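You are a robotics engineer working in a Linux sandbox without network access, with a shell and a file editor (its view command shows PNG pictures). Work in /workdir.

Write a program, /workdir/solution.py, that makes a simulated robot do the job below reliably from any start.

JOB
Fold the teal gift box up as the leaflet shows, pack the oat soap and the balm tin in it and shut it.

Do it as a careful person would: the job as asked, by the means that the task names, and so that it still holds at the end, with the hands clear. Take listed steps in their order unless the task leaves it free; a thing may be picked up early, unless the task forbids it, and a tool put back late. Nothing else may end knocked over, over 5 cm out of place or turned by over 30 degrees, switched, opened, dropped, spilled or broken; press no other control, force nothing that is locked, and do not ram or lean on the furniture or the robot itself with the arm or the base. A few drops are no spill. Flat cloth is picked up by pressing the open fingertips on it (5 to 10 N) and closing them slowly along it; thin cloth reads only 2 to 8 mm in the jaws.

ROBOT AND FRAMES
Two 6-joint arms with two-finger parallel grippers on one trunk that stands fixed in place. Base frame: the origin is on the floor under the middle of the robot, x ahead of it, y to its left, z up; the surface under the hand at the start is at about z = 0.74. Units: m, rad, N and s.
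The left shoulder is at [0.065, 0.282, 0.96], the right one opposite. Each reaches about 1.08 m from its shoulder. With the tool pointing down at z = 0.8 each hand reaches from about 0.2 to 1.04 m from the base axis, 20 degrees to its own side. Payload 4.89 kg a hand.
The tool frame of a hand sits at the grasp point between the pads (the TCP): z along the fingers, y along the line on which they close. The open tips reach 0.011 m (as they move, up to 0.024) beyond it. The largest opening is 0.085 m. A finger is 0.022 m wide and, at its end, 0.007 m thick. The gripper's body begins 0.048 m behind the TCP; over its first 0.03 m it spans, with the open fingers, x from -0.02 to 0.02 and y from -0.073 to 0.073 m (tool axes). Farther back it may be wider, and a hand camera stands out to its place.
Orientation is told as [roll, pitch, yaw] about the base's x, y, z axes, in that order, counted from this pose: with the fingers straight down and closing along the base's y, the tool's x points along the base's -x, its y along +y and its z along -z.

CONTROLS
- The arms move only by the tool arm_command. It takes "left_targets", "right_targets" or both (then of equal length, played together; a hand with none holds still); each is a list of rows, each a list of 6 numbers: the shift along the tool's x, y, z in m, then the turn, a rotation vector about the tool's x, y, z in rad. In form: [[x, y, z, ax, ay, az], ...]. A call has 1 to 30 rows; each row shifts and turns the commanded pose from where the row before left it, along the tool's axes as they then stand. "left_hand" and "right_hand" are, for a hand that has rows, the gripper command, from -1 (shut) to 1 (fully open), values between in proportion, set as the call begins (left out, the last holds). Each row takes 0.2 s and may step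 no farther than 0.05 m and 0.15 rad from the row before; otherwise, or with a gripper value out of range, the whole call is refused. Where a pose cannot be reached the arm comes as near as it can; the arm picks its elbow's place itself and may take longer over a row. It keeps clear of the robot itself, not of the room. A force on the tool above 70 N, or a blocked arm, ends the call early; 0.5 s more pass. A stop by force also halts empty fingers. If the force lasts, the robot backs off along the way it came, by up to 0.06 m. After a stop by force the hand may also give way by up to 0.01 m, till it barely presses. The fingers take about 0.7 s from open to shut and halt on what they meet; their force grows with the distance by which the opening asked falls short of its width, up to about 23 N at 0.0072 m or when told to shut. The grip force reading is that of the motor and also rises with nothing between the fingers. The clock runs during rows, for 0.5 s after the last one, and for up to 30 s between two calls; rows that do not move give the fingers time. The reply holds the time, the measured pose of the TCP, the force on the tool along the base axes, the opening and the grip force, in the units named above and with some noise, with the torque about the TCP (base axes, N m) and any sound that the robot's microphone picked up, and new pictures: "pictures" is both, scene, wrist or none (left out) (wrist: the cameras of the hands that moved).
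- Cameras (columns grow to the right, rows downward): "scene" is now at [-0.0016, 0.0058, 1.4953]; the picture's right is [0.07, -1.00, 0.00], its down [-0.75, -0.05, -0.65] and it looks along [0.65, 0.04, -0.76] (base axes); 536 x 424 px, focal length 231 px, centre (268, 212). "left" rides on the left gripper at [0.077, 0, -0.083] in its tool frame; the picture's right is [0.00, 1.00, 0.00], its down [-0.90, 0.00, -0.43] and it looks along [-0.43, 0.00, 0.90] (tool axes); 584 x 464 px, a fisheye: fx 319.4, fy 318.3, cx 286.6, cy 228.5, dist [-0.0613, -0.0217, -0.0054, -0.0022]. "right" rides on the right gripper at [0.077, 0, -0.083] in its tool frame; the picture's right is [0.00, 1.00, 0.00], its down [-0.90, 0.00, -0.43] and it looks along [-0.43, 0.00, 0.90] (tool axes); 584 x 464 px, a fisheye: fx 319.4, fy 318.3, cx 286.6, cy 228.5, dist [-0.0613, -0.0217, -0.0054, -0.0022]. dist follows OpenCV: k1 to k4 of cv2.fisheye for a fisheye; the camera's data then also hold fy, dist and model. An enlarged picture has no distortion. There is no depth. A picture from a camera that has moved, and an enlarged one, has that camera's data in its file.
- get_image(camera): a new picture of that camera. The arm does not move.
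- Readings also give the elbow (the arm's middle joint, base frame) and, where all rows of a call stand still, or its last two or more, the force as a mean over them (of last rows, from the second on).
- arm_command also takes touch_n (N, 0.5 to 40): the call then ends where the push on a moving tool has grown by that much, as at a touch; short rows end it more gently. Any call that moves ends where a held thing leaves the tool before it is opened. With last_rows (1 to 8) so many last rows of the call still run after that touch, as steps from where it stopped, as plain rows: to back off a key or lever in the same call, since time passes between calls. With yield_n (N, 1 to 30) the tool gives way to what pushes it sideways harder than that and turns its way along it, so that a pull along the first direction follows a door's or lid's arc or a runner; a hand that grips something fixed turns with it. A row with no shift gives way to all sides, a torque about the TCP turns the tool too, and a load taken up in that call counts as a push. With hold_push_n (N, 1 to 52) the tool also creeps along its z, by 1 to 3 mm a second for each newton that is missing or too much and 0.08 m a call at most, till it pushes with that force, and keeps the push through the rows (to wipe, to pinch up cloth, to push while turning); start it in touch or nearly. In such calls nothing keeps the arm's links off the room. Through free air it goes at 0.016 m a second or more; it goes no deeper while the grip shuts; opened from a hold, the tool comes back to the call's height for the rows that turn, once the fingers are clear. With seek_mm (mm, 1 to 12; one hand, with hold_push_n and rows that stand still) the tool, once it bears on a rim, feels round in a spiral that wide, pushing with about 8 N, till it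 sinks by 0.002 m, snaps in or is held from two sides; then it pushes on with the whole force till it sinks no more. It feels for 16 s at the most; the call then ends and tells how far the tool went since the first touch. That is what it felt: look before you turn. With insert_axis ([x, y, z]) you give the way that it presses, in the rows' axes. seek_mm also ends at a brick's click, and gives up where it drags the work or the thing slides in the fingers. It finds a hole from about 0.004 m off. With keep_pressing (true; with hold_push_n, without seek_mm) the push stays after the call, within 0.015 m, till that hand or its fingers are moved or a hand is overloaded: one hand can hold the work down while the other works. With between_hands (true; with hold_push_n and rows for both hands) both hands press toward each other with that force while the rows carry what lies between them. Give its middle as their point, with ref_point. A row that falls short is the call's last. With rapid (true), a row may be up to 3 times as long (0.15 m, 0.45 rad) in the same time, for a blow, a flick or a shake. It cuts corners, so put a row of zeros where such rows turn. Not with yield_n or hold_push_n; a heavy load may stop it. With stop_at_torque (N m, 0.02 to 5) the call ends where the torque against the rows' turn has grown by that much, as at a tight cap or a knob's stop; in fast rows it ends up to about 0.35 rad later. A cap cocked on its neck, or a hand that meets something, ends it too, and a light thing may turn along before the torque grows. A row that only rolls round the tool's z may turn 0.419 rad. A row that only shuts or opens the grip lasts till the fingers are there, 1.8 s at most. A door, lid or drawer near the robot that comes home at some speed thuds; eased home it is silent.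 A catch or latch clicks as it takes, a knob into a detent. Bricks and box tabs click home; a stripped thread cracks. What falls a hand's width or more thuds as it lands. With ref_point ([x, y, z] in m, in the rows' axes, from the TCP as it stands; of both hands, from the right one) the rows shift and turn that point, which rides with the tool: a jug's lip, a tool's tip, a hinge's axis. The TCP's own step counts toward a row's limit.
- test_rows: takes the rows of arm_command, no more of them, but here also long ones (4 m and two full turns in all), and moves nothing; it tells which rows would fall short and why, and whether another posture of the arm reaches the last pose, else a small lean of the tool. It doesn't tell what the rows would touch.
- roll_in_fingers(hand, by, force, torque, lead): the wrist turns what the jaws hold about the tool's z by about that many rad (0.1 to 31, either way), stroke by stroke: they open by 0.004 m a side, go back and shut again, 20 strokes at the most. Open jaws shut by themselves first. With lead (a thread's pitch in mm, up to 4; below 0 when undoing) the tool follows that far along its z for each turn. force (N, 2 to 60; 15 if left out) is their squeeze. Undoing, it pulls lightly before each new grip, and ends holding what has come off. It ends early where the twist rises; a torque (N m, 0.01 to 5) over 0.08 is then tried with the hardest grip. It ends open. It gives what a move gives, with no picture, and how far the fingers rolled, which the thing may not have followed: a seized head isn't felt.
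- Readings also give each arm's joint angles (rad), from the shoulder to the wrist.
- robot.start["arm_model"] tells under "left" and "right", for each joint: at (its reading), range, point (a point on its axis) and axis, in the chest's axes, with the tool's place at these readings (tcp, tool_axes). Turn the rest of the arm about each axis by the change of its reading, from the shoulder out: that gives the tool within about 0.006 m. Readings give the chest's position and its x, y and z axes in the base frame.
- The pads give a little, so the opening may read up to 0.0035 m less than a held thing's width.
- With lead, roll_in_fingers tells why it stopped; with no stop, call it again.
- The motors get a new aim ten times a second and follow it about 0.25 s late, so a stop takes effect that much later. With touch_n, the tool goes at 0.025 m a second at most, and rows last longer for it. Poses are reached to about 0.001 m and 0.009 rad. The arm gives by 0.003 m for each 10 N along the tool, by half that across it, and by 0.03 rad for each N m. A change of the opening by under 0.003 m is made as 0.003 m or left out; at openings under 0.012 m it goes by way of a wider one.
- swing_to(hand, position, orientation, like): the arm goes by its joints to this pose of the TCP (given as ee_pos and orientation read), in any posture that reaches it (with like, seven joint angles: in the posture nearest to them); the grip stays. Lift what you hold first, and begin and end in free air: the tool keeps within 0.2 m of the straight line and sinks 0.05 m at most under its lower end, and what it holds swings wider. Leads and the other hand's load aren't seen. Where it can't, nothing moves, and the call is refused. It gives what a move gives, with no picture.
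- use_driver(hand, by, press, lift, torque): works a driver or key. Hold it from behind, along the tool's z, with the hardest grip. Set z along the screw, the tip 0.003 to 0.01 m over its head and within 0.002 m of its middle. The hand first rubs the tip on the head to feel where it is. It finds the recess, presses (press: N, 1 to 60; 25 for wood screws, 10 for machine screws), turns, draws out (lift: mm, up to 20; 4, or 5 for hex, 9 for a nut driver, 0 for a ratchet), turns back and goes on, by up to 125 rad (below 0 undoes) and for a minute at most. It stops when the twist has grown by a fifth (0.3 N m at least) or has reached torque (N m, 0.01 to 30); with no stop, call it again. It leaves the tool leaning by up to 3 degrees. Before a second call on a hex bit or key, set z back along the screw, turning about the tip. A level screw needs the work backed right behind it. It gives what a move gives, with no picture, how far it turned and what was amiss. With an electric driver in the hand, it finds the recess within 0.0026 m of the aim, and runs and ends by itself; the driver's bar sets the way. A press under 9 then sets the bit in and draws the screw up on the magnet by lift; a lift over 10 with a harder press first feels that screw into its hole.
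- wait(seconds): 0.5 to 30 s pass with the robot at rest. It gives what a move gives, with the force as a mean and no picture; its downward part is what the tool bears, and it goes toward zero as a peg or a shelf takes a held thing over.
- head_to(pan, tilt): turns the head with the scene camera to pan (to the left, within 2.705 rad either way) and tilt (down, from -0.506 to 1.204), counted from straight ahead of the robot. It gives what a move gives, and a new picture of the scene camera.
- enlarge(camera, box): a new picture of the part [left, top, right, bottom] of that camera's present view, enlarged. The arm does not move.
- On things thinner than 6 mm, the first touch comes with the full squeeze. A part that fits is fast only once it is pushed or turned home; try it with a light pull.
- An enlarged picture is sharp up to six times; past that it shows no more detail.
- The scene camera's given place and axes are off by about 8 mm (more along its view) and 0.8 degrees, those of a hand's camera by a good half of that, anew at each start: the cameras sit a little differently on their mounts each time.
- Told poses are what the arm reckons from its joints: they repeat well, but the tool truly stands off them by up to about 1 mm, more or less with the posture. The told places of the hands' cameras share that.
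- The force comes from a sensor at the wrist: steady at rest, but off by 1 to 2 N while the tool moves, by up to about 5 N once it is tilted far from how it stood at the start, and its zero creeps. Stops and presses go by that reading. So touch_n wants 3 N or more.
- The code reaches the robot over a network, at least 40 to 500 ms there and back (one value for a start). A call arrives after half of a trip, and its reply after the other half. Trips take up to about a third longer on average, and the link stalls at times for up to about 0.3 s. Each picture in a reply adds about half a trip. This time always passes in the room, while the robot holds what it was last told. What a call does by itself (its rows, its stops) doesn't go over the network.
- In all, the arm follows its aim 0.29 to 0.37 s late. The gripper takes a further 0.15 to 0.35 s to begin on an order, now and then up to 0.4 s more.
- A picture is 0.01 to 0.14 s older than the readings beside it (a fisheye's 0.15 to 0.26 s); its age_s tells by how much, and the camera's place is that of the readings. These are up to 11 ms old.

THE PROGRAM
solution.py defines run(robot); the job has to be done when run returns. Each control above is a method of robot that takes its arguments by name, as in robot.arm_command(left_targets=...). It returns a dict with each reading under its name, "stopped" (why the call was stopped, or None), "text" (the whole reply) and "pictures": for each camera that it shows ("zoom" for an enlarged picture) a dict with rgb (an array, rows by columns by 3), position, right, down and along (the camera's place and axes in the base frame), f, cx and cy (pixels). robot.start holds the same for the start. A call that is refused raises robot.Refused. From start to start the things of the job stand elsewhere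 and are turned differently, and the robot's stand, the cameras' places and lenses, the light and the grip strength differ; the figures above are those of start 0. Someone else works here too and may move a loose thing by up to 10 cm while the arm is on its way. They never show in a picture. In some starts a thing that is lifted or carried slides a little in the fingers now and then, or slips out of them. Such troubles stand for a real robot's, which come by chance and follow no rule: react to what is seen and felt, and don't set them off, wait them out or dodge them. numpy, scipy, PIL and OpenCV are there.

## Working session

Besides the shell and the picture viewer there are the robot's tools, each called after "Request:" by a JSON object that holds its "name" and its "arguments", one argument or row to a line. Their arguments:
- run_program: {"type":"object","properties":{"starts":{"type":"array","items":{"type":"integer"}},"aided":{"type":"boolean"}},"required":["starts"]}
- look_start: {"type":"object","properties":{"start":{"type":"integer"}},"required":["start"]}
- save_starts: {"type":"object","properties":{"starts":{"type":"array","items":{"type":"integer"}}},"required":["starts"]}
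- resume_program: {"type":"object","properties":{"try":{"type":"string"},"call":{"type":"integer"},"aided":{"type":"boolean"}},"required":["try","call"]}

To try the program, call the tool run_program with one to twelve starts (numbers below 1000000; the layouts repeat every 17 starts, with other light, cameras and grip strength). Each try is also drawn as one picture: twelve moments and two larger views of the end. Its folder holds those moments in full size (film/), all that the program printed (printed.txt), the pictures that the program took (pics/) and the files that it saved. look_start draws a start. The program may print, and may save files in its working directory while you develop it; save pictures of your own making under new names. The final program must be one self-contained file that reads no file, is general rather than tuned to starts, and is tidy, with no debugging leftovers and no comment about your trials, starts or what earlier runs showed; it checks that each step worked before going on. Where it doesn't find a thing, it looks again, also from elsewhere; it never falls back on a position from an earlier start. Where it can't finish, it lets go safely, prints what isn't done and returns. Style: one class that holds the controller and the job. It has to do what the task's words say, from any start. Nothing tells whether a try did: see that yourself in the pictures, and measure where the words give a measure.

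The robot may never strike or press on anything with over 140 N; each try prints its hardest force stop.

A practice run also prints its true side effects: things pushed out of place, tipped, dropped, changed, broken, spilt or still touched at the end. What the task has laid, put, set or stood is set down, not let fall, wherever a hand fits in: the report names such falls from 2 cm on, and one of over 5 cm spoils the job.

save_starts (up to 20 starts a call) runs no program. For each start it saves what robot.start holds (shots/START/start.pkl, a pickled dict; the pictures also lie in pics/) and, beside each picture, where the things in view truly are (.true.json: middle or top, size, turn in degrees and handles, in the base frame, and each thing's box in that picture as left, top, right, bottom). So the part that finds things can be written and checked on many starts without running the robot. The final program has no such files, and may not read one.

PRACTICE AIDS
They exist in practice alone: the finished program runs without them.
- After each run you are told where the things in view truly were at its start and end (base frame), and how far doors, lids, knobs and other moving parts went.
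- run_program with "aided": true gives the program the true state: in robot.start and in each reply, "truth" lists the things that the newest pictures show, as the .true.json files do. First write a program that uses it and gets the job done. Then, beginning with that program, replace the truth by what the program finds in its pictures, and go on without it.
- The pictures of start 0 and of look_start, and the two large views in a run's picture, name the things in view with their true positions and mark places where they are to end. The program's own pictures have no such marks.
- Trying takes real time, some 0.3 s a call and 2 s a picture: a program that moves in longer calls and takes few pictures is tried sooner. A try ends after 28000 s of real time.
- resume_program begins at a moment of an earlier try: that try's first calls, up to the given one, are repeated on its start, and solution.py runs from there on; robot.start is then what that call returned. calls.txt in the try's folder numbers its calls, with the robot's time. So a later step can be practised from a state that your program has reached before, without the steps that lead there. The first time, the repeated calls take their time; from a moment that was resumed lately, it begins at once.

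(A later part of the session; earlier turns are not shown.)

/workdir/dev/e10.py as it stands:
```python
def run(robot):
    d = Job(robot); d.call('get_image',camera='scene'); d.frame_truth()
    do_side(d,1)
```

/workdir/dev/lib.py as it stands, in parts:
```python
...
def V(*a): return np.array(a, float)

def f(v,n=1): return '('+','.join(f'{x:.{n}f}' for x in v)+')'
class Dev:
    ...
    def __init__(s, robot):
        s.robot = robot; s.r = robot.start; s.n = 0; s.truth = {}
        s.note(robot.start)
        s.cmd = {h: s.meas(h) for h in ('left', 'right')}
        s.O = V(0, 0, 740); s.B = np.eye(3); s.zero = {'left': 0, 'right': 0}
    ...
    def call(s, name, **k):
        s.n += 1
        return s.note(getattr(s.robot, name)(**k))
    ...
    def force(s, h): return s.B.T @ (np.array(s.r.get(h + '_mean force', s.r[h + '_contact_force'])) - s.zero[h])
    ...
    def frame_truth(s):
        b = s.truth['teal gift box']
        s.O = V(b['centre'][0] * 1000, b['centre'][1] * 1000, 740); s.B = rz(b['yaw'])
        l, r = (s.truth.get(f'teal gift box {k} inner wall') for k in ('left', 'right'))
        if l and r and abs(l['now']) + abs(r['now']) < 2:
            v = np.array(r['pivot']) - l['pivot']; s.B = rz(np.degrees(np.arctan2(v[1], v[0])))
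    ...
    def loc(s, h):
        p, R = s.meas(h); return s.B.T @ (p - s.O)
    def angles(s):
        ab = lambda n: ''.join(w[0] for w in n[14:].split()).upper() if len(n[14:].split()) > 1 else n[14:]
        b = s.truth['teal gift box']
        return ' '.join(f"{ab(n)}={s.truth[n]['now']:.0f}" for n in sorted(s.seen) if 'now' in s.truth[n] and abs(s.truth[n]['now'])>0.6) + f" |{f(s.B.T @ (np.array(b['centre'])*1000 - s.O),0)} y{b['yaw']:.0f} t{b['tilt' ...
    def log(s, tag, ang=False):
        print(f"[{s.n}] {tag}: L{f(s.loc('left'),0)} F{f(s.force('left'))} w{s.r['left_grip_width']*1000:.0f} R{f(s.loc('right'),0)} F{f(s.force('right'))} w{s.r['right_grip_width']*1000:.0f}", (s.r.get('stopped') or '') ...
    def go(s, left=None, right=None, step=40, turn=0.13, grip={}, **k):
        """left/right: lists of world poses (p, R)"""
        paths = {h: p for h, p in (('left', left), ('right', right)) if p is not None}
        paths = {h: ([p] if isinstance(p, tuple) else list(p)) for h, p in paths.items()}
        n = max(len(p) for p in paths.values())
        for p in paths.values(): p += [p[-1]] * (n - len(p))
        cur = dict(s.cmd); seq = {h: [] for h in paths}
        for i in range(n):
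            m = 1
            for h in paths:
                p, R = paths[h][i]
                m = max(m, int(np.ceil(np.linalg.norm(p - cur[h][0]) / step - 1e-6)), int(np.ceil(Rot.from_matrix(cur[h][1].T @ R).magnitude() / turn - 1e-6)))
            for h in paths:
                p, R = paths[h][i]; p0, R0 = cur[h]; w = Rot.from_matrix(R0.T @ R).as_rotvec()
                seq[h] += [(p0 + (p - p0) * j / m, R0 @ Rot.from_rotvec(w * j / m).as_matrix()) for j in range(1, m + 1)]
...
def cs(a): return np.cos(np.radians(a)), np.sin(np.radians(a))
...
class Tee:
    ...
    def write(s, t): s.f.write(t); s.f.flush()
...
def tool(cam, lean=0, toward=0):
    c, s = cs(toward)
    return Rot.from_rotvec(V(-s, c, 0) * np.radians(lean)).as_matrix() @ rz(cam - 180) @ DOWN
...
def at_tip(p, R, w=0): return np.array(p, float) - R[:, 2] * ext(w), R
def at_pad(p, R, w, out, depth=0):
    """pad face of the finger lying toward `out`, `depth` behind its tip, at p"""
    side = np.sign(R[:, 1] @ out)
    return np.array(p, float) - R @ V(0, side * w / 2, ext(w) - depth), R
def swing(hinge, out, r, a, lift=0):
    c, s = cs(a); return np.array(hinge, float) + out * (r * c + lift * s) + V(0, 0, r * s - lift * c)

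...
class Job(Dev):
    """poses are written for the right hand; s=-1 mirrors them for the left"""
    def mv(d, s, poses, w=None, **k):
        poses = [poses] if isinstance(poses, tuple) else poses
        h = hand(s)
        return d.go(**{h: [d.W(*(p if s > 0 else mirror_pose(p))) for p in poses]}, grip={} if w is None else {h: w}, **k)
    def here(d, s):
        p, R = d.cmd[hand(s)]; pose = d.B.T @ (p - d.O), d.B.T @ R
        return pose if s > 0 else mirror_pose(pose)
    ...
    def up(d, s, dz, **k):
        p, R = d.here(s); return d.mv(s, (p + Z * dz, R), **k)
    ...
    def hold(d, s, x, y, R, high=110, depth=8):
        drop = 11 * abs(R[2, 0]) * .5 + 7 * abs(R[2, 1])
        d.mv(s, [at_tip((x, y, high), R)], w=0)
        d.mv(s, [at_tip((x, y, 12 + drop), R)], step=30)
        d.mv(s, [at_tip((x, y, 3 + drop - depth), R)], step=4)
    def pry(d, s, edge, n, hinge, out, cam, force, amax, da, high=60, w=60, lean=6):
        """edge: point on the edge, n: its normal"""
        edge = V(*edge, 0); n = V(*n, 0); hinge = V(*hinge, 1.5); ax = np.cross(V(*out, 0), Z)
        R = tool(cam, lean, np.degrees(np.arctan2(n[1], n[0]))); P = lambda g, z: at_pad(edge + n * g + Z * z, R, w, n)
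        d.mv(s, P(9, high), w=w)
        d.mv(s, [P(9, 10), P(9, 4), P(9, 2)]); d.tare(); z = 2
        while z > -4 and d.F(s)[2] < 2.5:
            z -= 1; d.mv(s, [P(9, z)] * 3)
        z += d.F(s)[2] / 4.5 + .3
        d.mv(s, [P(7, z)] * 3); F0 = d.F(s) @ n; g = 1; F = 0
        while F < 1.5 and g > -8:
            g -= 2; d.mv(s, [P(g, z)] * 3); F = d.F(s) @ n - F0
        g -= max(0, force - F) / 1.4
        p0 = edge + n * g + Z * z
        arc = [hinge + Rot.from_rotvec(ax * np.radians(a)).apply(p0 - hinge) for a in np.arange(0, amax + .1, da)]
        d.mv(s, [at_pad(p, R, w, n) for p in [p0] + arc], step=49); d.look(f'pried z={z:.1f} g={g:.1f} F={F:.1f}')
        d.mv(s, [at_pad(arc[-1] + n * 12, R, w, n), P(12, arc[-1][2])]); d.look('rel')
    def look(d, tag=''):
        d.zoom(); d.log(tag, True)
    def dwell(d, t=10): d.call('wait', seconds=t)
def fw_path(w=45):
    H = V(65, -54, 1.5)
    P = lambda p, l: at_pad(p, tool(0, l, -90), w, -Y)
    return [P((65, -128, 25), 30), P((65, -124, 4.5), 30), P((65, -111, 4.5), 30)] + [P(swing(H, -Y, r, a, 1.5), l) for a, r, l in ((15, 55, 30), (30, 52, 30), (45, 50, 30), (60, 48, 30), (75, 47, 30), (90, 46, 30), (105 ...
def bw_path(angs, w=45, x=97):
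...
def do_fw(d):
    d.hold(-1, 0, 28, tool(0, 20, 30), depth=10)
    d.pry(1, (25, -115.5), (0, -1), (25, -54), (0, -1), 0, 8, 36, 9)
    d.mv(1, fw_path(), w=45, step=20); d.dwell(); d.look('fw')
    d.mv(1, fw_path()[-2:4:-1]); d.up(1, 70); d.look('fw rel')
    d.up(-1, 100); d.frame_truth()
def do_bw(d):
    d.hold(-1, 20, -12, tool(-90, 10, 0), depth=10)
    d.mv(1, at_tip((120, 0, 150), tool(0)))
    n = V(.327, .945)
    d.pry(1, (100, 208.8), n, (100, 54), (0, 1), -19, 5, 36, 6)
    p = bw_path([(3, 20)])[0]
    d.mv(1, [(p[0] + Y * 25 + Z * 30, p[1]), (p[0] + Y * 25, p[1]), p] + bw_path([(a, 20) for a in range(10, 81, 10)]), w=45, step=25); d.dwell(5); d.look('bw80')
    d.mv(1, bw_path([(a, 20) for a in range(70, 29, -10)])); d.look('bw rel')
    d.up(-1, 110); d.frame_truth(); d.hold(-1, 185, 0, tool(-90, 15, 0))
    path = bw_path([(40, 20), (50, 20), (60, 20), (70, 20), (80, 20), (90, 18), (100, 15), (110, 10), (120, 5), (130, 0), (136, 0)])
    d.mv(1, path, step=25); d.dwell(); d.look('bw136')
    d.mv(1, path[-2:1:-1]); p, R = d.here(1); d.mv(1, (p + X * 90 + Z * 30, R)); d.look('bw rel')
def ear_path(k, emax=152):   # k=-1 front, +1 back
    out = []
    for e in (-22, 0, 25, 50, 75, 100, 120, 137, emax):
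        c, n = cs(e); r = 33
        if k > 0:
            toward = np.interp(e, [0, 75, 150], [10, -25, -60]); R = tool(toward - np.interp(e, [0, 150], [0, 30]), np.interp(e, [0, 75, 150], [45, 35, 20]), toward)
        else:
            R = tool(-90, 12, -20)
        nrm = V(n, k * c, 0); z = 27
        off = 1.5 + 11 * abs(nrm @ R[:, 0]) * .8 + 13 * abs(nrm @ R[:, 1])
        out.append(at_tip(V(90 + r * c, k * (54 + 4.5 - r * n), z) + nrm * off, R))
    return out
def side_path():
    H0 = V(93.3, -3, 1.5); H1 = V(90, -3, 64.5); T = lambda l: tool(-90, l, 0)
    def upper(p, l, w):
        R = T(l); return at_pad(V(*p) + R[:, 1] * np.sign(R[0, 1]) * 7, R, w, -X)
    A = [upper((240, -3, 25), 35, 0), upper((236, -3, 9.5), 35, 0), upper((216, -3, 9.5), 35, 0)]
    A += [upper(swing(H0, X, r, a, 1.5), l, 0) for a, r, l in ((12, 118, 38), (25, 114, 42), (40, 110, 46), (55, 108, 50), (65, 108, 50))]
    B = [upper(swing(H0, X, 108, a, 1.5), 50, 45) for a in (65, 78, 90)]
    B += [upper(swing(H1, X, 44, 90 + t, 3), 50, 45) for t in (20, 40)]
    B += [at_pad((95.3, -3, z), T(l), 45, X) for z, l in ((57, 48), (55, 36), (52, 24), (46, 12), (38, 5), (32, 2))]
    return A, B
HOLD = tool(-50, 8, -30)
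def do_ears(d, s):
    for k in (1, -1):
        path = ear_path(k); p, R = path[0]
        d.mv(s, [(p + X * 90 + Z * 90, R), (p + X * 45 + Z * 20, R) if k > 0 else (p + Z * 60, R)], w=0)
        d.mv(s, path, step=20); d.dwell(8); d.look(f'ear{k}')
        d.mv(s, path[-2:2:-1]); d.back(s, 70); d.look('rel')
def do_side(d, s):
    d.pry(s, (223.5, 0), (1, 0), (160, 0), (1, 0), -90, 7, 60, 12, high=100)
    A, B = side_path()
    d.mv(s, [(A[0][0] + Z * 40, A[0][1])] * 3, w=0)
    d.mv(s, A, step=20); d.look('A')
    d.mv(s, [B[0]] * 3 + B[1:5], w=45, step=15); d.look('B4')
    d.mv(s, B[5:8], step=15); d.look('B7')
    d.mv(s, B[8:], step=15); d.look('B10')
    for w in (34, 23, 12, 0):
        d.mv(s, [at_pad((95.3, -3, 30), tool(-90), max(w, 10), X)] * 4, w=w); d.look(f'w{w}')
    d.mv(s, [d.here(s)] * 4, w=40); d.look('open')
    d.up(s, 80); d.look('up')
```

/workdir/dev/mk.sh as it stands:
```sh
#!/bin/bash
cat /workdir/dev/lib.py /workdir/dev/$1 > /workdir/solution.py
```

```bash
cd /workdir/dev; python3 - <<'EOF'
s=open('lib.py').read()
s=s.replace("d.pry(s, (223.5, 0), (1, 0), (160, 0), (1, 0), -90, 7, 60, 12, high=100)","d.pry(s, (223.5, 0), (1, 0), (93.3, 0), (1, 0), -90, 4, 32, 8, high=100)")
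a=s.index("    B = [upper(swing(H0, X, 108"); b=s.index("    return A, B")
s=s[:a]+'''    B = [upper(swing(H0, X, r, a, 1.5), 50, 50) for a, r in ((65, 108), (78, 96), (90, 86))]
    B += [upper((74, -3, 86), 48, 50), upper((56, -3, 86), 44, 50)]
    B += [at_pad((95.3, -3, z), T(l), 50, X) for z, l in ((48, 38), (47, 30), (46, 20), (43, 12), (38, 5), (32, 2))]
'''+s[b:]
s=s.replace("d.mv(s, [B[0]] * 3 + B[1:5], w=45, step=15); d.look('B4')","d.mv(s, [B[0]] * 3 + B[1:3], w=50, step=15); d.look('B2'); d.mv(s, B[3:4], step=10); d.look('B3'); d.mv(s, B[4:5], step=10); d.look('B4')")
s=s.replace("for w in (34, 23, 12, 0):","for w in (36, 22, 0):")
s=s.replace('''print(f"[{s.n}] {tag}: L{f(s.loc('left'),0)} F{f(s.force('left'))} w{s.r['left_grip_width']*1000:.0f} R{f(s.loc('right'),0)} F{f(s.force('right'))} w{s.r['right_grip_width']*1000:.0f}"''','''print(f"[{s.n}] {tag}: "+' '.join(f"{h[0].upper()}{f(s.loc(h),0)} F{f(s.force(h),0)} w{s.r[h+'_grip_width']*1000:.0f}" for h in s.last)''')
s=s.replace("        cur = dict(s.cmd); seq","        s.last = list(paths); cur = dict(s.cmd); seq").replace("s.n = 0; s.truth = {}","s.n = 0; s.truth = {}; s.last = []")
s=s.replace("abs(s.truth[n]['now'])>0.6","abs(s.truth[n]['now'])>2.5")
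open('lib.py','w').write(s)
EOF
./mk.sh e10.py
```

```text
(no output)
```

Request:
{"name": "resume_program", "arguments": {
  "try": "018_start13",
  "call": 72,
  "aided": true
}}

```text
start 13: the program ran to its end; ended at 210 s after 35 calls; force stops 0; side effects: gift box is still touched; picture: runs/020_start13/film.png
truly, at the start (base frame, m): teal gift box middle [0.625, -0.059, 0.741], turned -86.0 degrees; oat soap middle [0.769, 0.23, 0.749], turned -104.0 degrees; teal gift box inside top [0.629, -0.059, 0.743], turned -86.0 degrees; balm tin middle [0.658, -0.347, 0.749], turned -82.0 degrees; teal gift box left inner wall middle [0.61, 0.134, 0.741], turned to 0.0 degrees (shut 90.0, open 0.0); teal gift box right inner wall middle [0.64, -0.253, 0.741], turned to 0.0 degrees (shut 90.0, open 0.0); teal gift box left wall top middle [0.612, 0.1, 0.741], turned to 0.0 degrees (shut 90.0, open 0.0); teal gift box right wall top middle [0.637, -0.219, 0.741], turned to 0.0 degrees (shut 90.0, open 0.0); teal gift box left outer wall middle [0.615, 0.065, 0.741], turned to -0.0 degrees (shut 90.0, open 0.0); teal gift box left back ear middle [0.7, 0.061, 0.741], turned to 0.0 degrees (shut 90.0, open 0.0); teal gift box right outer wall middle [0.634, -0.184, 0.741], turned to -0.0 degrees (shut 90.0, open 0.0); teal gift box right front ear middle [0.55, -0.179, 0.741], turned to -0.0 degrees (shut 90.0, open 0.0); teal gift box left front ear middle [0.532, 0.048, 0.741], turned to -0.0 degrees (shut 90.0, open 0.0); teal gift box right back ear middle [0.717, -0.166, 0.741], turned to 0.0 degrees (shut 90.0, open 0.0); teal gift box left lid wing middle [0.786, 0.059, 0.741], turned to 0.0 degrees (shut 90.0, open 0.0);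 teal gift box right lid wing middle [0.802, -0.151, 0.741], turned to 0.0 degrees (shut 90.0, open 0.0)
truly, at the end (base frame, m): teal gift box middle [0.624, -0.059, 0.741], turned -86.0 degrees; oat soap middle [0.769, 0.23, 0.749], turned -104.0 degrees; teal gift box inside top [0.628, -0.059, 0.743], turned -86.0 degrees; balm tin middle [0.658, -0.347, 0.749], turned -82.0 degrees; teal gift box front wall middle [0.561, -0.064, 0.771], turned to 73.4 degrees (shut 90.0, open 0.0); teal gift box back wall middle [0.689, -0.055, 0.771], turned to 69.6 degrees (shut 90.0, open 0.0); teal gift box left outer wall middle [0.615, 0.065, 0.742], turned to 0.0 degrees (shut 90.0, open 0.0); teal gift box right lid wing middle [0.724, -0.158, 0.85], turned to 1.2 degrees (shut 90.0, open 0.0); teal gift box left front ear middle [0.554, 0.05, 0.77], turned to 0.0 degrees (shut 90.0, open 0.0); teal gift box right front ear middle [0.591, -0.153, 0.777], turned to 86.6 degrees (shut 90.0, open 0.0); teal gift box left back ear middle [0.681, 0.059, 0.77], turned to 0.0 degrees (shut 90.0, open 0.0); teal gift box right back ear middle [0.673, -0.149, 0.778], turned to 83.1 degrees (shut 90.0, open 0.0); teal gift box lid middle [0.717, -0.053, 0.85], turned to 1.0 degrees (shut 90.0, open 0.0); teal gift box left wall top middle [0.613, 0.1, 0.742], turned to -0.2 degrees (shut 90.0, open 0.0); teal gift box right outer wall middle [0.633, -0.184, 0.742], turned to 0.1 degrees (shut 90.0, open 0.0); teal gift box left lid wing middle [0.71, 0.052, 0.85], turned to -0.0 degrees (shut 90.0, open 0.0)
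truly, parts that move: teal gift box left inner wall turns from 90 (shut) to 0 (open) degrees: 0 at the start, 0 to 0 on the way, 0 at the end; teal gift box right inner wall turns from 90 (shut) to 0 (open) degrees: 0 at the start, 0 to 0.3 on the way, 0.3 at the end; teal gift box left wall top turns from 90 (shut) to 0 (open) degrees: 0 at the start, -0.2 to 0 on the way, -0.2 at the end; teal gift box right wall top turns from 90 (shut) to 0 (open) degrees: 0 at the start, 0 to 0.2 on the way, -0 at the end; teal gift box left outer wall turns from 90 (shut) to 0 (open) degrees: -0 at the start, -0 to -0 on the way, 0 at the end; teal gift box left back ear turns from 90 (shut) to 0 (open) degrees: 0 at the start, 0 to 0 on the way, 0 at the end; teal gift box right outer wall turns from 90 (shut) to 0 (open) degrees: -0 at the start, -0 to 1 on the way, 0.1 at the end; teal gift box right front ear turns from 90 (shut) to 0 (open) degrees: -0 at the start, -0 to 93.2 on the way, 86.6 at the end
[10] pried z=1.1 g=-1.0 F=7.0: R(174,0,91) F(-0,1,-1) w60   BW=70 FW=73 RBE=83 RFE=86 |(0,0,1) y-86 t0
[12] rel: R(206,0,91) F(-1,0,-0) w60   BW=70 FW=73 RBE=83 RFE=86 |(0,0,1) y-86 t0
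[15] A: R(162,-3,108) F(-1,1,-0) w0   BW=70 FW=73 RBE=83 RFE=86 |(0,0,1) y-86 t0
[17] B2: R(130,-3,76) F(-1,1,1) w50   BW=70 FW=73 RBE=83 RFE=86 |(0,0,1) y-86 t0
[19] B3: R(109,-3,76) F(-0,1,-0) w50   BW=70 FW=73 RBE=83 RFE=86 |(0,0,1) y-86 t0
[21] B4: R(92,-3,79) F(-1,1,-0) w50   BW=70 FW=73 RBE=83 RFE=86 |(0,0,1) y-86 t0
[23] B7: R(77,-3,74) F(-1,1,-0) w50   BW=70 FW=73 RBE=83 RFE=86 |(0,0,1) y-86 t0
[25] B10: R(70,-3,54) F(0,0,-0) w50   BW=70 FW=73 RBE=83 RFE=88 |(0,0,1) y-86 t0
[27] w36: R(75,-4,53) F(-1,0,-0) w36   BW=70 FW=73 RBE=83 RFE=89 |(0,0,1) y-86 t0
[29] w22: R(82,-3,53) F(-1,0,-0) w22   BW=70 FW=73 RBE=83 RFE=88 |(0,0,1) y-86 t0
[31] w0: R(88,-3,54) F(-1,-0,-0) w3   BW=70 FW=73 RBE=83 RFE=93 |(0,0,1) y-86 t0
[33] open: R(88,-3,53) F(-1,1,0) w40   BW=70 FW=73 RBE=83 RFE=87 |(0,0,1) y-86 t0
[35] up: R(89,-3,134) F(-0,0,-1) w40   BW=70 FW=73 RBE=83 RFE=87 |(0,0,1) y-86 t0
```

```bash
cd /workdir/dev; cat > e11.py <<'EOF'
def run(robot):
    d = Job(robot); d.call('get_image',camera='scene'); d.frame_truth(); s=1
    A, B = side_path(); T = lambda l: tool(-90, l, 0)
    def upper(p, l, w):
        R = T(l); return at_pad(V(*p) + R[:, 1] * np.sign(R[0, 1]) * 7, R, w, -X)
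    H0 = V(93.3, -3, 1.5)
    d.mv(s, [(A[0][0] + Z * 40, A[0][1])] * 3, w=0)
    d.mv(s, A[:6]+[upper(swing(H0,X,r,a,1.5),50,0) for a,r in ((55,98),(70,86),(85,78))], step=20); d.look('A')
    for x in (88,80,72,64,56):
        d.mv(s,[upper((x,-3,78),50,0)],step=8); d.look(f'x{x}')
    for x,z in ((52,72),(50,64)):
        d.mv(s,[upper((x,-3,z),50,0)],step=8); d.look(f'x{x}')
    d.dwell(8); d.look()
    d.mv(s,[upper((100,-3,100),50,0),upper((190,-3,100),50,0)]); d.look('rel')
EOF
./mk.sh e11.py
```

```text
(no output)
```

Request:
{"name": "resume_program", "arguments": {
  "try": "019_start13",
  "call": 84,
  "aided": true
}}

```text
start 13: the program ran to its end; ended at 212 s after 22 calls; force stops 0; side effects: gift box is still touched; picture: runs/021_start13/film.png
truly, at the start (base frame, m): teal gift box middle [0.625, -0.059, 0.741], turned -86.0 degrees; oat soap middle [0.769, 0.23, 0.749], turned -104.0 degrees; teal gift box inside top [0.629, -0.059, 0.743], turned -86.0 degrees; balm tin middle [0.658, -0.347, 0.749], turned -82.0 degrees; teal gift box left inner wall middle [0.61, 0.134, 0.741], turned to 0.0 degrees (shut 90.0, open 0.0); teal gift box right inner wall middle [0.64, -0.253, 0.741], turned to 0.0 degrees (shut 90.0, open 0.0); teal gift box left wall top middle [0.612, 0.1, 0.741], turned to 0.0 degrees (shut 90.0, open 0.0); teal gift box right wall top middle [0.637, -0.219, 0.741], turned to 0.0 degrees (shut 90.0, open 0.0); teal gift box left outer wall middle [0.615, 0.065, 0.741], turned to -0.0 degrees (shut 90.0, open 0.0); teal gift box left back ear middle [0.7, 0.061, 0.741], turned to 0.0 degrees (shut 90.0, open 0.0); teal gift box right outer wall middle [0.634, -0.184, 0.741], turned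 to -0.0 degrees (shut 90.0, open 0.0); teal gift box right front ear middle [0.55, -0.179, 0.741], turned to -0.0 degrees (shut 90.0, open 0.0); teal gift box left front ear middle [0.532, 0.048, 0.741], turned to -0.0 degrees (shut 90.0, open 0.0); teal gift box right back ear middle [0.717, -0.166, 0.741], turned to 0.0 degrees (shut 90.0, open 0.0); teal gift box left lid wing middle [0.786, 0.059, 0.741], turned to 0.0 degrees (shut 90.0, open 0.0); teal gift box right lid wing middle [0.802, -0.151, 0.741], turned to 0.0 degrees (shut 90.0, open 0.0)
truly, at the end (base frame, m): teal gift box middle [0.624, -0.059, 0.741], turned -86.0 degrees; oat soap middle [0.769, 0.23, 0.749], turned -104.0 degrees; teal gift box inside top [0.628, -0.059, 0.743], turned -86.0 degrees; balm tin middle [0.658, -0.347, 0.749], turned -82.0 degrees; teal gift box front wall middle [0.563, -0.064, 0.772], turned to 76.6 degrees (shut 90.0, open 0.0); teal gift box back wall middle [0.691, -0.055, 0.77], turned to 66.2 degrees (shut 90.0, open 0.0); teal gift box right inner wall middle [0.634, -0.199, 0.816], turned to 61.4 degrees (shut 90.0, open 0.0); teal gift box right wall top middle [0.634, -0.204, 0.784], turned to 3.7 degrees (shut 90.0, open 0.0); teal gift box left outer wall middle [0.615, 0.065, 0.742], turned to 0.0 degrees (shut 90.0, open 0.0); teal gift box left front ear middle [0.555, 0.05, 0.771], turned to 0.0 degrees (shut 90.0, open 0.0); teal gift box left back ear middle [0.682, 0.059, 0.769], turned to 0.0 degrees (shut 90.0, open 0.0); teal gift box right outer wall middle [0.632, -0.177, 0.762], turned to 39.2 degrees (shut 90.0, open 0.0); teal gift box right front ear middle [0.593, -0.153, 0.776], turned to 86.7 degrees (shut 90.0, open 0.0); teal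 gift box left wall top middle [0.613, 0.1, 0.742], turned to -0.2 degrees (shut 90.0, open 0.0); teal gift box lid middle [0.724, -0.052, 0.848], turned to 1.0 degrees (shut 90.0, open 0.0); teal gift box right back ear middle [0.675, -0.149, 0.779], turned to 83.2 degrees (shut 90.0, open 0.0)
truly, parts that move: teal gift box left inner wall turns from 90 (shut) to 0 (open) degrees: 0 at the start, 0 to 0 on the way, 0 at the end; teal gift box right inner wall turns from 90 (shut) to 0 (open) degrees: 0 at the start, 0 to 104 on the way, 61.4 at the end; teal gift box left wall top turns from 90 (shut) to 0 (open) degrees: 0 at the start, -0.2 to 0 on the way, -0.2 at the end; teal gift box right wall top turns from 90 (shut) to 0 (open) degrees: 0 at the start, 0 to 15.4 on the way, 3.7 at the end; teal gift box left outer wall turns from 90 (shut) to 0 (open) degrees: -0 at the start, -0 to -0 on the way, 0 at the end; teal gift box left back ear turns from 90 (shut) to 0 (open) degrees: 0 at the start, 0 to 0 on the way, 0 at the end; teal gift box right outer wall turns from 90 (shut) to 0 (open) degrees: -0 at the start, -0 to 71.2 on the way, 39.2 at the end; teal gift box right front ear turns from 90 (shut) to 0 (open) degrees: -0 at the start, -0 to 146.1 on the way, 86.7 at the end
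[4] A: R(125,-3,89) F(1,2,3) w0   BW=70 FW=73 RBE=83 RFE=86 RIW=93 ROW=45 RWT=15 |(0,0,1) y-86 t0
[6] x88: R(111,-3,88) F(-0,1,4) w0   BW=70 FW=73 RBE=83 RFE=86 RIW=102 ROW=48 RWT=14 |(0,0,1) y-86 t0
[8] x80: R(103,-3,88) F(-0,0,3) w0   BW=69 FW=73 RBE=93 RFE=95 RIW=103 ROW=52 RWT=13 |(0,0,1) y-86 t0
[10] x72: R(95,-2,88) F(0,0,3) w0   BW=69 FW=73 RBE=102 RFE=105 RIW=103 ROW=56 RWT=12 |(0,0,1) y-86 t0
[12] x64: R(88,-2,88) F(1,2,5) w0   BW=70 FW=73 RBE=106 RFE=110 RIW=103 ROW=59 RWT=12 |(0,0,1) y-86 t0
[14] x56: R(80,-3,88) F(1,1,4) w0   BW=70 FW=74 RBE=109 RFE=113 RIW=103 ROW=62 RWT=11 |(0,0,1) y-86 t0
[16] x52: R(75,-3,87) F(-2,-1,18) w0   BW=71 FW=76 RBE=119 RFE=125 RIW=103 ROW=66 RWT=11 |(0,0,1) y-86 t0
[18] x50: R(70,-3,85) F(-9,-7,34) w0   BW=74 FW=80 RBE=131 RFE=140 RIW=103 ROW=71 RWT=11 |(0,0,1) y-86 t0
[20] : R(70,-2,84) F(-11,-5,33) w0   BW=73 FW=83 RBE=134 RFE=146 RIW=104 ROW=71 RWT=10 |(0,0,1) y-86 t0
[22] rel: R(213,-3,110) F(-2,1,1) w0   BW=66 FW=77 RBE=83 RFE=87 RIW=61 ROW=39 RWT=4 |(0,0,1) y-86 t0
```

```bash
cd /workdir/dev; python3 - <<'EOF'
s=open('lib.py').read()
s=s.replace("d.pry(s, (223.5, 0), (1, 0), (93.3, 0), (1, 0), -90, 4, 32, 8, high=100)","d.pry(s, (223.5, 0), (1, 0), (160, 0), (1, 0), -90, 6, 60, 12, high=100)")
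a=s.index("def do_side(d, s):")
s=s[:a]+'''TS = lambda l: tool(-90, l, 0)
def upper(x, z, l, w=0):
    R = TS(l); return at_pad(V(x, -3, z) + R[:, 1] * np.sign(R[0, 1]) * 7, R, w, -X)
def polar(r, a, l, w=0):
    p = swing((93.3, 0, 1.5), X, r, a, 1.5); return upper(p[0], p[2], l, w)
def side_raise(d, s):
    d.mv(s, [upper(242, 65, 35)] * 3, w=0)
    d.mv(s, [upper(240, 25, 35), upper(236, 10, 35), upper(212, 10, 35)] + [polar(r, a, l) for a, r, l in ((15, 116, 38), (30, 114, 42), (45, 113, 45), (60, 113, 45), (75, 113, 45), (90, 113, 45), (103, 113, 45))], step=20); d.dwell(4); d.look('A')
    d.mv(s, [polar(113, a, 50) for a in (85, 65, 45)] + [polar(100, 25, 55)]); d.look('rel')
def side_crease(d, s):
    d.mv(s, [polar(52, a, l) for a, l in ((30, 55), (45, 55), (60, 50), (75, 40), (89, 30))], step=15); d.look('OW')
    d.mv(s, [upper(94.5, 66, 30), upper(93, 78, 25), upper(86, 79, 15), upper(79, 75, 0)], step=8); d.look('knee')
    for z in (71, 67, 63, 60):
        d.mv(s, [upper(79, z, 0)] * 2); d.look(f'z{z}')
    d.dwell(5)
    d.mv(s, [upper(80, 76, 0), upper(100, 90, 10), upper(140, 90, 30), upper(190, 70, 50)]); d.look('rel')
def side_roll(d, s):
    low = lambda x, z, l, w=50: at_pad((x, -3, z), TS(l), w, X)
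    d.mv(s, [low(200, 35, 55)] * 3, w=50)
    d.mv(s, [low(150, 32, 55), low(125, 42, 52), low(108, 48, 48), low(95.3, 50, 44)], step=15); d.look('B0')
    d.mv(s, [low(95.3, z, l) for z, l in ((48, 38), (47, 30), (46, 20))], step=15); d.look('B1')
    d.mv(s, [low(95.3, z, l) for z, l in ((43, 12), (38, 5), (32, 2))], step=15); d.look('B2')
    for w in (36, 22, 0):
        d.mv(s, [at_pad((95.3, -3, 30), tool(-90), max(w, 10), X)] * 4, w=w); d.look(f'w{w}')
    d.mv(s, [d.here(s)] * 4, w=40); d.look('open')
    d.up(s, 80); d.look('up')
'''
open('lib.py','w').write(s)
EOF
cat > e11.py <<'EOF'
def run(robot):
    d = Job(robot); d.call('get_image',camera='scene'); d.frame_truth(); s=1
    side_raise(d,s); side_crease(d,s); side_roll(d,s)
EOF
./mk.sh e11.py
```

```text
(no output)
```

Request:
{"name": "resume_program", "arguments": {
  "try": "019_start13",
  "call": 84,
  "aided": true
}}

```text
start 13: the program ran to its end; ended at 246 s after 39 calls; force stops 0; side effects: gift box is still touched; picture: runs/022_start13/film.png
truly, at the start (base frame, m): teal gift box middle [0.625, -0.059, 0.741], turned -86.0 degrees; oat soap middle [0.769, 0.23, 0.749], turned -104.0 degrees; teal gift box inside top [0.629, -0.059, 0.743], turned -86.0 degrees; balm tin middle [0.658, -0.347, 0.749], turned -82.0 degrees; teal gift box left inner wall middle [0.61, 0.134, 0.741], turned to 0.0 degrees (shut 90.0, open 0.0); teal gift box right inner wall middle [0.64, -0.253, 0.741], turned to 0.0 degrees (shut 90.0, open 0.0); teal gift box left wall top middle [0.612, 0.1, 0.741], turned to 0.0 degrees (shut 90.0, open 0.0); teal gift box right wall top middle [0.637, -0.219, 0.741], turned to 0.0 degrees (shut 90.0, open 0.0); teal gift box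 left outer wall middle [0.615, 0.065, 0.741], turned to -0.0 degrees (shut 90.0, open 0.0); teal gift box left back ear middle [0.7, 0.061, 0.741], turned to 0.0 degrees (shut 90.0, open 0.0); teal gift box right outer wall middle [0.634, -0.184, 0.741], turned to -0.0 degrees (shut 90.0, open 0.0); teal gift box right front ear middle [0.55, -0.179, 0.741], turned to -0.0 degrees (shut 90.0, open 0.0); teal gift box left front ear middle [0.532, 0.048, 0.741], turned to -0.0 degrees (shut 90.0, open 0.0); teal gift box right back ear middle [0.717, -0.166, 0.741], turned to 0.0 degrees (shut 90.0, open 0.0); teal gift box left lid wing middle [0.786, 0.059, 0.741], turned to 0.0 degrees (shut 90.0, open 0.0); teal gift box right lid wing middle [0.802, -0.151, 0.741], turned to 0.0 degrees (shut 90.0, open 0.0)
truly, at the end (base frame, m): teal gift box middle [0.624, -0.06, 0.741], turned -86.0 degrees; oat soap middle [0.769, 0.23, 0.749], turned -104.0 degrees; teal gift box inside top [0.628, -0.059, 0.743], turned -86.0 degrees; balm tin middle [0.658, -0.347, 0.749], turned -82.0 degrees; teal gift box right inner wall middle [0.632, -0.167, 0.829], turned to 45.9 degrees (shut 90.0, open 0.0); teal gift box front wall middle [0.556, -0.064, 0.769], turned to 62.4 degrees (shut 90.0, open 0.0); teal gift box back wall middle [0.696, -0.055, 0.768], turned to 56.6 degrees (shut 90.0, open 0.0); teal gift box right wall top middle [0.633, -0.184, 0.8], turned to 17.1 degrees (shut 90.0, open 0.0); teal gift box left outer wall middle [0.616, 0.065, 0.742], turned to 0.0 degrees (shut 90.0, open 0.0); teal gift box right front ear middle [0.584, -0.154, 0.779], turned to 86.5 degrees (shut 90.0, open 0.0); teal gift box right outer wall middle [0.632, -0.168,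 0.769], turned to 60.9 degrees (shut 90.0, open 0.0); teal gift box left front ear middle [0.549, 0.049, 0.768], turned to 0.0 degrees (shut 90.0, open 0.0); teal gift box right back ear middle [0.681, -0.149, 0.78], turned to 83.1 degrees (shut 90.0, open 0.0); teal gift box left back ear middle [0.687, 0.059, 0.767], turned to 0.0 degrees (shut 90.0, open 0.0); teal gift box right lid wing middle [0.748, -0.156, 0.839], turned to 1.2 degrees (shut 90.0, open 0.0); teal gift box left wall top middle [0.613, 0.1, 0.742], turned to -0.2 degrees (shut 90.0, open 0.0)
truly, parts that move: teal gift box left inner wall turns from 90 (shut) to 0 (open) degrees: 0 at the start, 0 to 0 on the way, 0 at the end; teal gift box right inner wall turns from 90 (shut) to 0 (open) degrees: 0 at the start, 0 to 81 on the way, 45.9 at the end; teal gift box left wall top turns from 90 (shut) to 0 (open) degrees: 0 at the start, -0.2 to 0 on the way, -0.2 at the end; teal gift box right wall top turns from 90 (shut) to 0 (open) degrees: 0 at the start, 0 to 33 on the way, 17.1 at the end; teal gift box left outer wall turns from 90 (shut) to 0 (open) degrees: -0 at the start, -0 to -0 on the way, 0 at the end; teal gift box left back ear turns from 90 (shut) to 0 (open) degrees: 0 at the start, 0 to 0 on the way, 0 at the end; teal gift box right outer wall turns from 90 (shut) to 0 (open) degrees: -0 at the start, -0 to 105.8 on the way, 60.9 at the end; teal gift box right front ear turns from 90 (shut) to 0 (open) degrees: -0 at the start, -0 to 138.2 on the way, 86.5 at the end
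[5] A: R(91,-2,123) F(-1,0,2) w0   BW=70 FW=73 RBE=86 RFE=86 RIW=39 ROW=82 RWT=10 |(0,0,1) y-86 t0
[7] rel: R(208,-3,50) F(-2,1,2) w0   BW=70 FW=73 RBE=83 RFE=86 RIW=23 ROW=44 |(0,0,1) y-86 t0
[9] OW: R(115,-2,71) F(0,-0,0) w0   BW=70 FW=73 RBE=89 RFE=89 RIW=23 ROW=89 |(0,0,1) y-86 t0
[11] knee: R(86,-2,100) F(2,-2,2) w0   BW=70 FW=72 RBE=108 RFE=110 RIW=31 ROW=96 RWT=9 |(0,0,1) y-86 t0
[13] z71: R(86,-2,98) F(1,-0,8) w0   BW=69 FW=71 RBE=108 RFE=110 RIW=34 ROW=97 RWT=11 |(0,0,1) y-86 t0
[15] z67: R(85,-2,97) F(0,-1,13) w0   BW=68 FW=69 RBE=110 RFE=112 RIW=35 ROW=98 RWT=13 |(0,0,1) y-86 t0
[17] z63: R(86,-2,91) F(-0,0,10) w0   BW=65 FW=67 RBE=126 RFE=130 RIW=30 ROW=102 RWT=12 |(0,0,1) y-86 t0
[19] z60: R(86,-2,88) F(3,1,5) w0   BW=62 FW=65 RBE=134 RFE=138 RIW=24 ROW=105 RWT=7 |(0,0,1) y-86 t0
[22] rel: R(213,-2,81) F(-2,1,2) w0   BW=58 FW=62 RBE=83 RFE=86 RIW=23 ROW=60 RWT=3 |(0,0,1) y-86 t0
[25] B0: R(92,-2,83) F(2,1,3) w50   BW=59 FW=63 RBE=110 RFE=115 RIW=36 ROW=101 RWT=10 |(0,0,1) y-86 t0
[27] B1: R(79,-2,75) F(2,0,4) w50   BW=58 FW=62 RBE=118 RFE=124 RIW=53 ROW=103 RWT=33 |(0,0,1) y-86 t0
[29] B2: R(66,-2,65) F(-8,-5,23) w62   BW=57 FW=54 RBE=94 RFE=109 RIW=80 ROW=92 RWT=21 |(0,0,1) y-86 t0
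[31] w36: R(76,-2,56) F(-2,1,8) w58   BW=57 FW=54 RBE=88 RFE=102 RIW=79 ROW=87 RWT=23 |(0,0,1) y-86 t0
[33] w22: R(83,-2,55) F(-3,3,5) w58   BW=57 FW=53 RBE=84 RFE=94 RIW=79 ROW=81 RWT=25 |(0,0,1) y-86 t0
[35] w0: R(89,-2,55) F(-2,2,5) w58   BW=57 FW=53 RBE=83 RFE=87 RIW=80 ROW=76 RWT=26 |(0,0,1) y-86 t0
[37] open: R(89,-2,56) F(-2,-1,4) w56   BW=57 FW=54 RBE=83 RFE=88 RIW=80 ROW=76 RWT=26 |(0,0,1) y-86 t0
[39] up: R(90,-2,133) F(-1,-1,1) w40 stopped in row 2 (right hand): the held thing   BW=57 FW=62 RBE=83 RFE=86 RIW=46 ROW=61 RWT=17 |(1,-0,1) y-86 t0
```

```bash
cd /workdir/dev; python3 - <<'EOF'
s=open('lib.py').read()
s=s.replace("def pry(d, s, edge, n, hinge, out, cam, force, amax, da, high=60, w=60, lean=6):","def pry(d, s, edge, n, hinge, out, cam, force, amax, da, high=60, w=60, lean=6, follow=0, grow=0):")
old=s[s.index("        arc = [hinge + Rot.from_rotvec(ax * np.radians(a)).apply(p0 - hinge) for a in np.arange(0, amax"):s.index("    def look(d")]
s=s.replace(old,'''        Q = lambda a: Rot.from_rotvec(ax * np.radians(a)).as_matrix()
        arc = [at_pad(hinge + Q(a) @ (p0 - n * grow * a / amax - hinge), Q(a * follow) @ R, w, n) for a in np.arange(0, amax + .1, da)]
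        d.mv(s, arc[:1] + arc, step=49, turn=.149); d.look(f'pried z={z:.1f} g={g:.1f} F={F:.1f}')
        p, Rl = arc[-1]
        d.mv(s, [(p + n * 14, Rl), P(14, p[2])]); d.look('rel')
''')
s=s.replace("(130, 46, 30), (138, 46, 30))]","(130, 46, 30), (142, 46, 30), (151, 46, 30))]")
s=s.replace("(130, 0), (136, 0)])","(130, 0), (140, 0), (149, 0)])")
s=s.replace("c, n = cs(e); r = 33","c, n = cs(e); r = 35").replace("z = 27\n","z = 19\n").replace("54 + 4.5 - r * n","54 + 2 - r * n").replace("emax=152","emax=156")
s=s.replace("d.mv(1, path[-2:1:-1]); p, R = d.here(1); d.mv(1, (p + X * 90 + Z * 30, R))","d.mv(1, path[-2:2:-1]); p, R = d.here(1); d.mv(1, (p + X * 90 + Z * 30, R))")
s+='''
def do_side(d, s):
    d.pry(s, (208, -47.7), (0, -1), (93.3, 0), (1, 0), 0, 4, 36, 7.2, high=100, w=70, follow=.6, grow=2)
    d.mv(s, [at_tip((230, -60, 100), TS(10))]); d.mv(s, [upper(242, 65, 35)] * 3, w=0)
    d.mv(s, [upper(240, 25, 35), upper(236, 10, 35), upper(212, 10, 35)] + [polar(r, a, l) for a, r, l in ((15, 116, 38), (30, 114, 42), (45, 113, 46), (60, 112, 50))], step=20); d.look('A')
    d.mv(s, [polar(112, 60, 50, 50)] * 3 + [polar(110, a, 50, 50) for a in (75, 90)], w=50, step=15); d.look('B0')
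    arm = lambda t: swing((91.8, 0, 64.5), X, 45, 90 + t, 1.5)
    d.mv(s, [upper(*arm(t)[::2], 50, 50) for t in (15, 30)], step=15); d.look('B1')
    low = lambda x, z, l, w=50: at_pad((x, -3, z), TS(l), w, X)
    d.mv(s, [low(95.3, z, l) for z, l in ((56, 46), (54, 38), (51, 30))], step=15); d.look('B2')
    d.mv(s, [low(95.3, z, l) for z, l in ((48, 20), (43, 12))], step=15); d.look('B3')
    d.mv(s, [low(95.3, z, l) for z, l in ((38, 5), (32, 2))], step=15); d.look('B4')
    for w in (36, 22, 0):
        d.mv(s, [at_pad((95.3, -3, 30), tool(-90), max(w, 10), X)] * 4, w=w); d.look(f'w{w}')
    d.mv(s, [d.here(s)] * 4, w=40)
    d.up(s, 80); d.look('up')
'''
open('lib.py','w').write(s)
EOF
cat > e12.py <<'EOF'
def run(robot):
    d = Job(robot); d.frame_truth()
    do_fw(d); do_bw(d)
    d.up(-1,110); d.frame_truth(); d.hold(-1,30,0,HOLD,depth=10)
    do_ears(d,1); d.frame_truth()
    do_side(d,1)
EOF
./mk.sh e12.py
```

```text
(no output)
```

Request:
{"name": "run_program", "arguments": {
  "starts": [13],
  "aided": true
}}

```text
start 13: the program ran to its end; ended at 214 s after 105 calls; force stops 0; side effects: gift box is still touched; picture: runs/023_start13/film.png
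truly, at the start (base frame, m): teal gift box middle [0.625, -0.059, 0.741], turned -86.0 degrees; oat soap middle [0.769, 0.23, 0.749], turned -104.0 degrees; teal gift box inside top [0.629, -0.059, 0.743], turned -86.0 degrees; balm tin middle [0.658, -0.347, 0.749], turned -82.0 degrees; teal gift box left inner wall middle [0.61, 0.134, 0.741], turned to 0.0 degrees (shut 90.0, open 0.0); teal gift box right inner wall middle [0.64, -0.253, 0.741], turned to 0.0 degrees (shut 90.0, open 0.0); teal gift box left wall top middle [0.612, 0.1, 0.741], turned to 0.0 degrees (shut 90.0, open 0.0); teal gift box right wall top middle [0.637, -0.219, 0.741], turned to 0.0 degrees (shut 90.0, open 0.0); teal gift box left outer wall middle [0.615, 0.065, 0.741], turned to -0.0 degrees (shut 90.0, open 0.0); teal gift box left back ear middle [0.7, 0.061, 0.741], turned to 0.0 degrees (shut 90.0, open 0.0); teal gift box right outer wall middle [0.634, -0.184, 0.741], turned to -0.0 degrees (shut 90.0, open 0.0); teal gift box right front ear middle [0.55, -0.179, 0.741], turned to -0.0 degrees (shut 90.0, open 0.0); teal gift box left front ear middle [0.532, 0.048, 0.741], turned to -0.0 degrees (shut 90.0, open 0.0); teal gift box right back ear middle [0.717, -0.166, 0.741], turned to 0.0 degrees (shut 90.0, open 0.0); teal gift box left lid wing middle [0.786, 0.059, 0.741], turned to 0.0 degrees (shut 90.0, open 0.0); teal gift box right lid wing middle [0.802, -0.151, 0.741], turned to 0.0 degrees (shut 90.0, open 0.0)
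truly, at the end (base frame, m): teal gift box middle [0.624, -0.058, 0.741], turned -86.0 degrees; oat soap middle [0.769, 0.23, 0.749], turned -104.0 degrees; teal gift box inside top [0.628, -0.058, 0.743], turned -86.0 degrees; balm tin middle [0.658, -0.347, 0.749], turned -82.0 degrees; teal gift box back wall middle [0.686, -0.054, 0.772], turned to 75.1 degrees (shut 90.0, open 0.0); teal gift box right lid wing middle [0.711, -0.158, 0.854], turned to 1.4 degrees (shut 90.0, open 0.0); teal gift box front wall middle [0.539, -0.064, 0.742], turned to 0.1 degrees (shut 90.0, open 0.0); teal gift box left outer wall middle [0.615, 0.066, 0.742], turned to 0.0 degrees (shut 90.0, open 0.0); teal gift box left back ear middle [0.678, 0.059, 0.77], turned to -0.9 degrees (shut 90.0, open 0.0); teal gift box right back ear middle [0.669, -0.146, 0.777], turned to 88.9 degrees (shut 90.0, open 0.0); teal gift box left front ear middle [0.532, 0.049, 0.742], turned to 0.1 degrees (shut 90.0, open 0.0); teal gift box lid middle [0.705, -0.053, 0.854], turned to 3.2 degrees (shut 90.0, open 0.0); teal gift box left wall top middle [0.613, 0.101, 0.742], turned to -0.1 degrees (shut 90.0, open 0.0); teal gift box right outer wall middle [0.633, -0.183, 0.742], turned to 0.4 degrees (shut 90.0, open 0.0); teal gift box left lid wing middle [0.697, 0.052, 0.854], turned to -0.0 degrees (shut 90.0, open 0.0); teal gift box tuck flap middle [0.721, -0.052, 0.932], turned to 0.2 degrees (shut 90.0, open 0.0)
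truly, parts that move: teal gift box left inner wall turns from 90 (shut) to 0 (open) degrees: 0 at the start, 0 to 0.3 on the way, 0.1 at the end; teal gift box right inner wall turns from 90 (shut) to 0 (open) degrees: 0 at the start, 0 to 0 on the way, 0 at the end; teal gift box left wall top turns from 90 (shut) to 0 (open) degrees: 0 at the start, -0.2 to 0.2 on the way, -0.1 at the end; teal gift box right wall top turns from 90 (shut) to 0 (open) degrees: 0 at the start, 0 to 0.1 on the way, 0.1 at the end; teal gift box left outer wall turns from 90 (shut) to 0 (open) degrees: -0 at the start, -0.8 to 0.1 on the way, 0 at the end; teal gift box left back ear turns from 90 (shut) to 0 (open) degrees: 0 at the start, -6.1 to 0 on the way, -0.9 at the end; teal gift box right outer wall turns from 90 (shut) to 0 (open) degrees: -0 at the start, -0 to 0.5 on the way, 0.4 at the end; teal gift box right front ear turns from 90 (shut) to 0 (open) degrees: -0 at the start, -0 to 0.2 on the way, 0.2 at the end
[13] pried z=0.2 g=-5.4 F=1.9: R(25,-73,55) F(0,0,-2) w60    |(0,3,1) y-85 t0
[15] rel: R(25,-102,77) F(0,0,-2) w60    |(0,3,1) y-85 t0
[18] fw: R(65,-6,55) F(-0,0,-1) w45    |(0,3,1) y-85 t0
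[21] fw rel: R(65,-81,135) F(-0,0,-1) w45    |(0,3,1) y-85 t0
[35] pried z=0.9 g=-2.3 F=3.1: R(90,153,112) F(2,5,0) w61   BW=26 lid=13 |(0,1,1) y-85 t0
[37] rel: R(95,196,134) F(-0,-0,-0) w60   BW=6 |(0,1,1) y-85 t0
[40] bw80: R(104,67,171) F(-0,2,-1) w46   BW=73 lid=8 |(-1,-3,1) y-86 t0
[42] bw rel: R(103,167,99) F(1,0,-0) w45   BW=36 |(-1,-3,1) y-86 t0
[49] bw136: R(103,-91,99) F(-1,1,2) w46   LBE=-6 lid=14 RLW=10 |(1,-2,2) y-87 t0
[52] bw rel: R(195,92,195) F(-0,-0,-0) w45   BW=81 lid=3 |(1,-2,2) y-87 t0
[60] ear1: R(68,22,41) F(0,-1,0) w0   BW=77 lid=3 RBE=150 |(0,0,1) y-87 t0
[63] rel: R(181,26,93) F(-1,1,-0) w0   BW=75 lid=3 RBE=89 |(0,0,1) y-87 t0
[67] ear-1: R(69,-29,42) F(-0,1,0) w0   BW=75 lid=3 RBE=89 |(0,1,1) y-87 t0
[70] rel: R(143,-47,111) F(-0,1,-0) w0   BW=75 lid=3 RBE=89 |(0,1,1) y-87 t0
[80] pried z=0.1 g=-1.8 F=2.8: R(180,-9,86) F(-0,-1,-1) w70   BW=75 lid=3 RBE=89 |(0,1,1) y-86 t0
[82] rel: R(208,-28,106) F(-1,-0,-0) w70   BW=75 lid=3 RBE=89 |(0,1,1) y-86 t0
[86] A: R(174,-2,108) F(-1,-0,-0) w0   BW=75 lid=3 RBE=89 |(0,1,1) y-86 t0
[88] B0: R(131,-2,101) F(-0,0,0) w50   BW=75 lid=3 RBE=89 |(0,1,1) y-86 t0
[90] B1: R(107,-2,93) F(-1,0,1) w50   BW=75 lid=3 RBE=89 |(0,1,1) y-86 t0
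[92] B2: R(84,-2,82) F(-0,0,0) w50   BW=75 lid=3 RBE=89 |(0,1,1) y-86 t0
[94] B3: R(75,-2,69) F(-0,-1,-0) w50   BW=75 lid=3 RBE=89 |(0,1,1) y-86 t0
[96] B4: R(71,-2,54) F(-1,-1,0) w50   BW=75 lid=3 RBE=89 |(0,1,1) y-86 t0
[98] w36: R(77,-2,53) F(-1,-1,0) w36   BW=75 lid=3 RBE=89 |(0,1,1) y-86 t0
[100] w22: R(85,-2,55) F(-1,0,0) w22   BW=75 lid=3 RBE=89 |(0,1,1) y-86 t0
[102] w0: R(90,-2,54) F(-1,-1,-0) w0   BW=75 lid=3 RBE=89 |(0,1,1) y-86 t0
[105] up: R(91,-2,135) F(-1,1,-0) w40   BW=75 lid=3 RBE=89 |(0,1,1) y-86 t0
```

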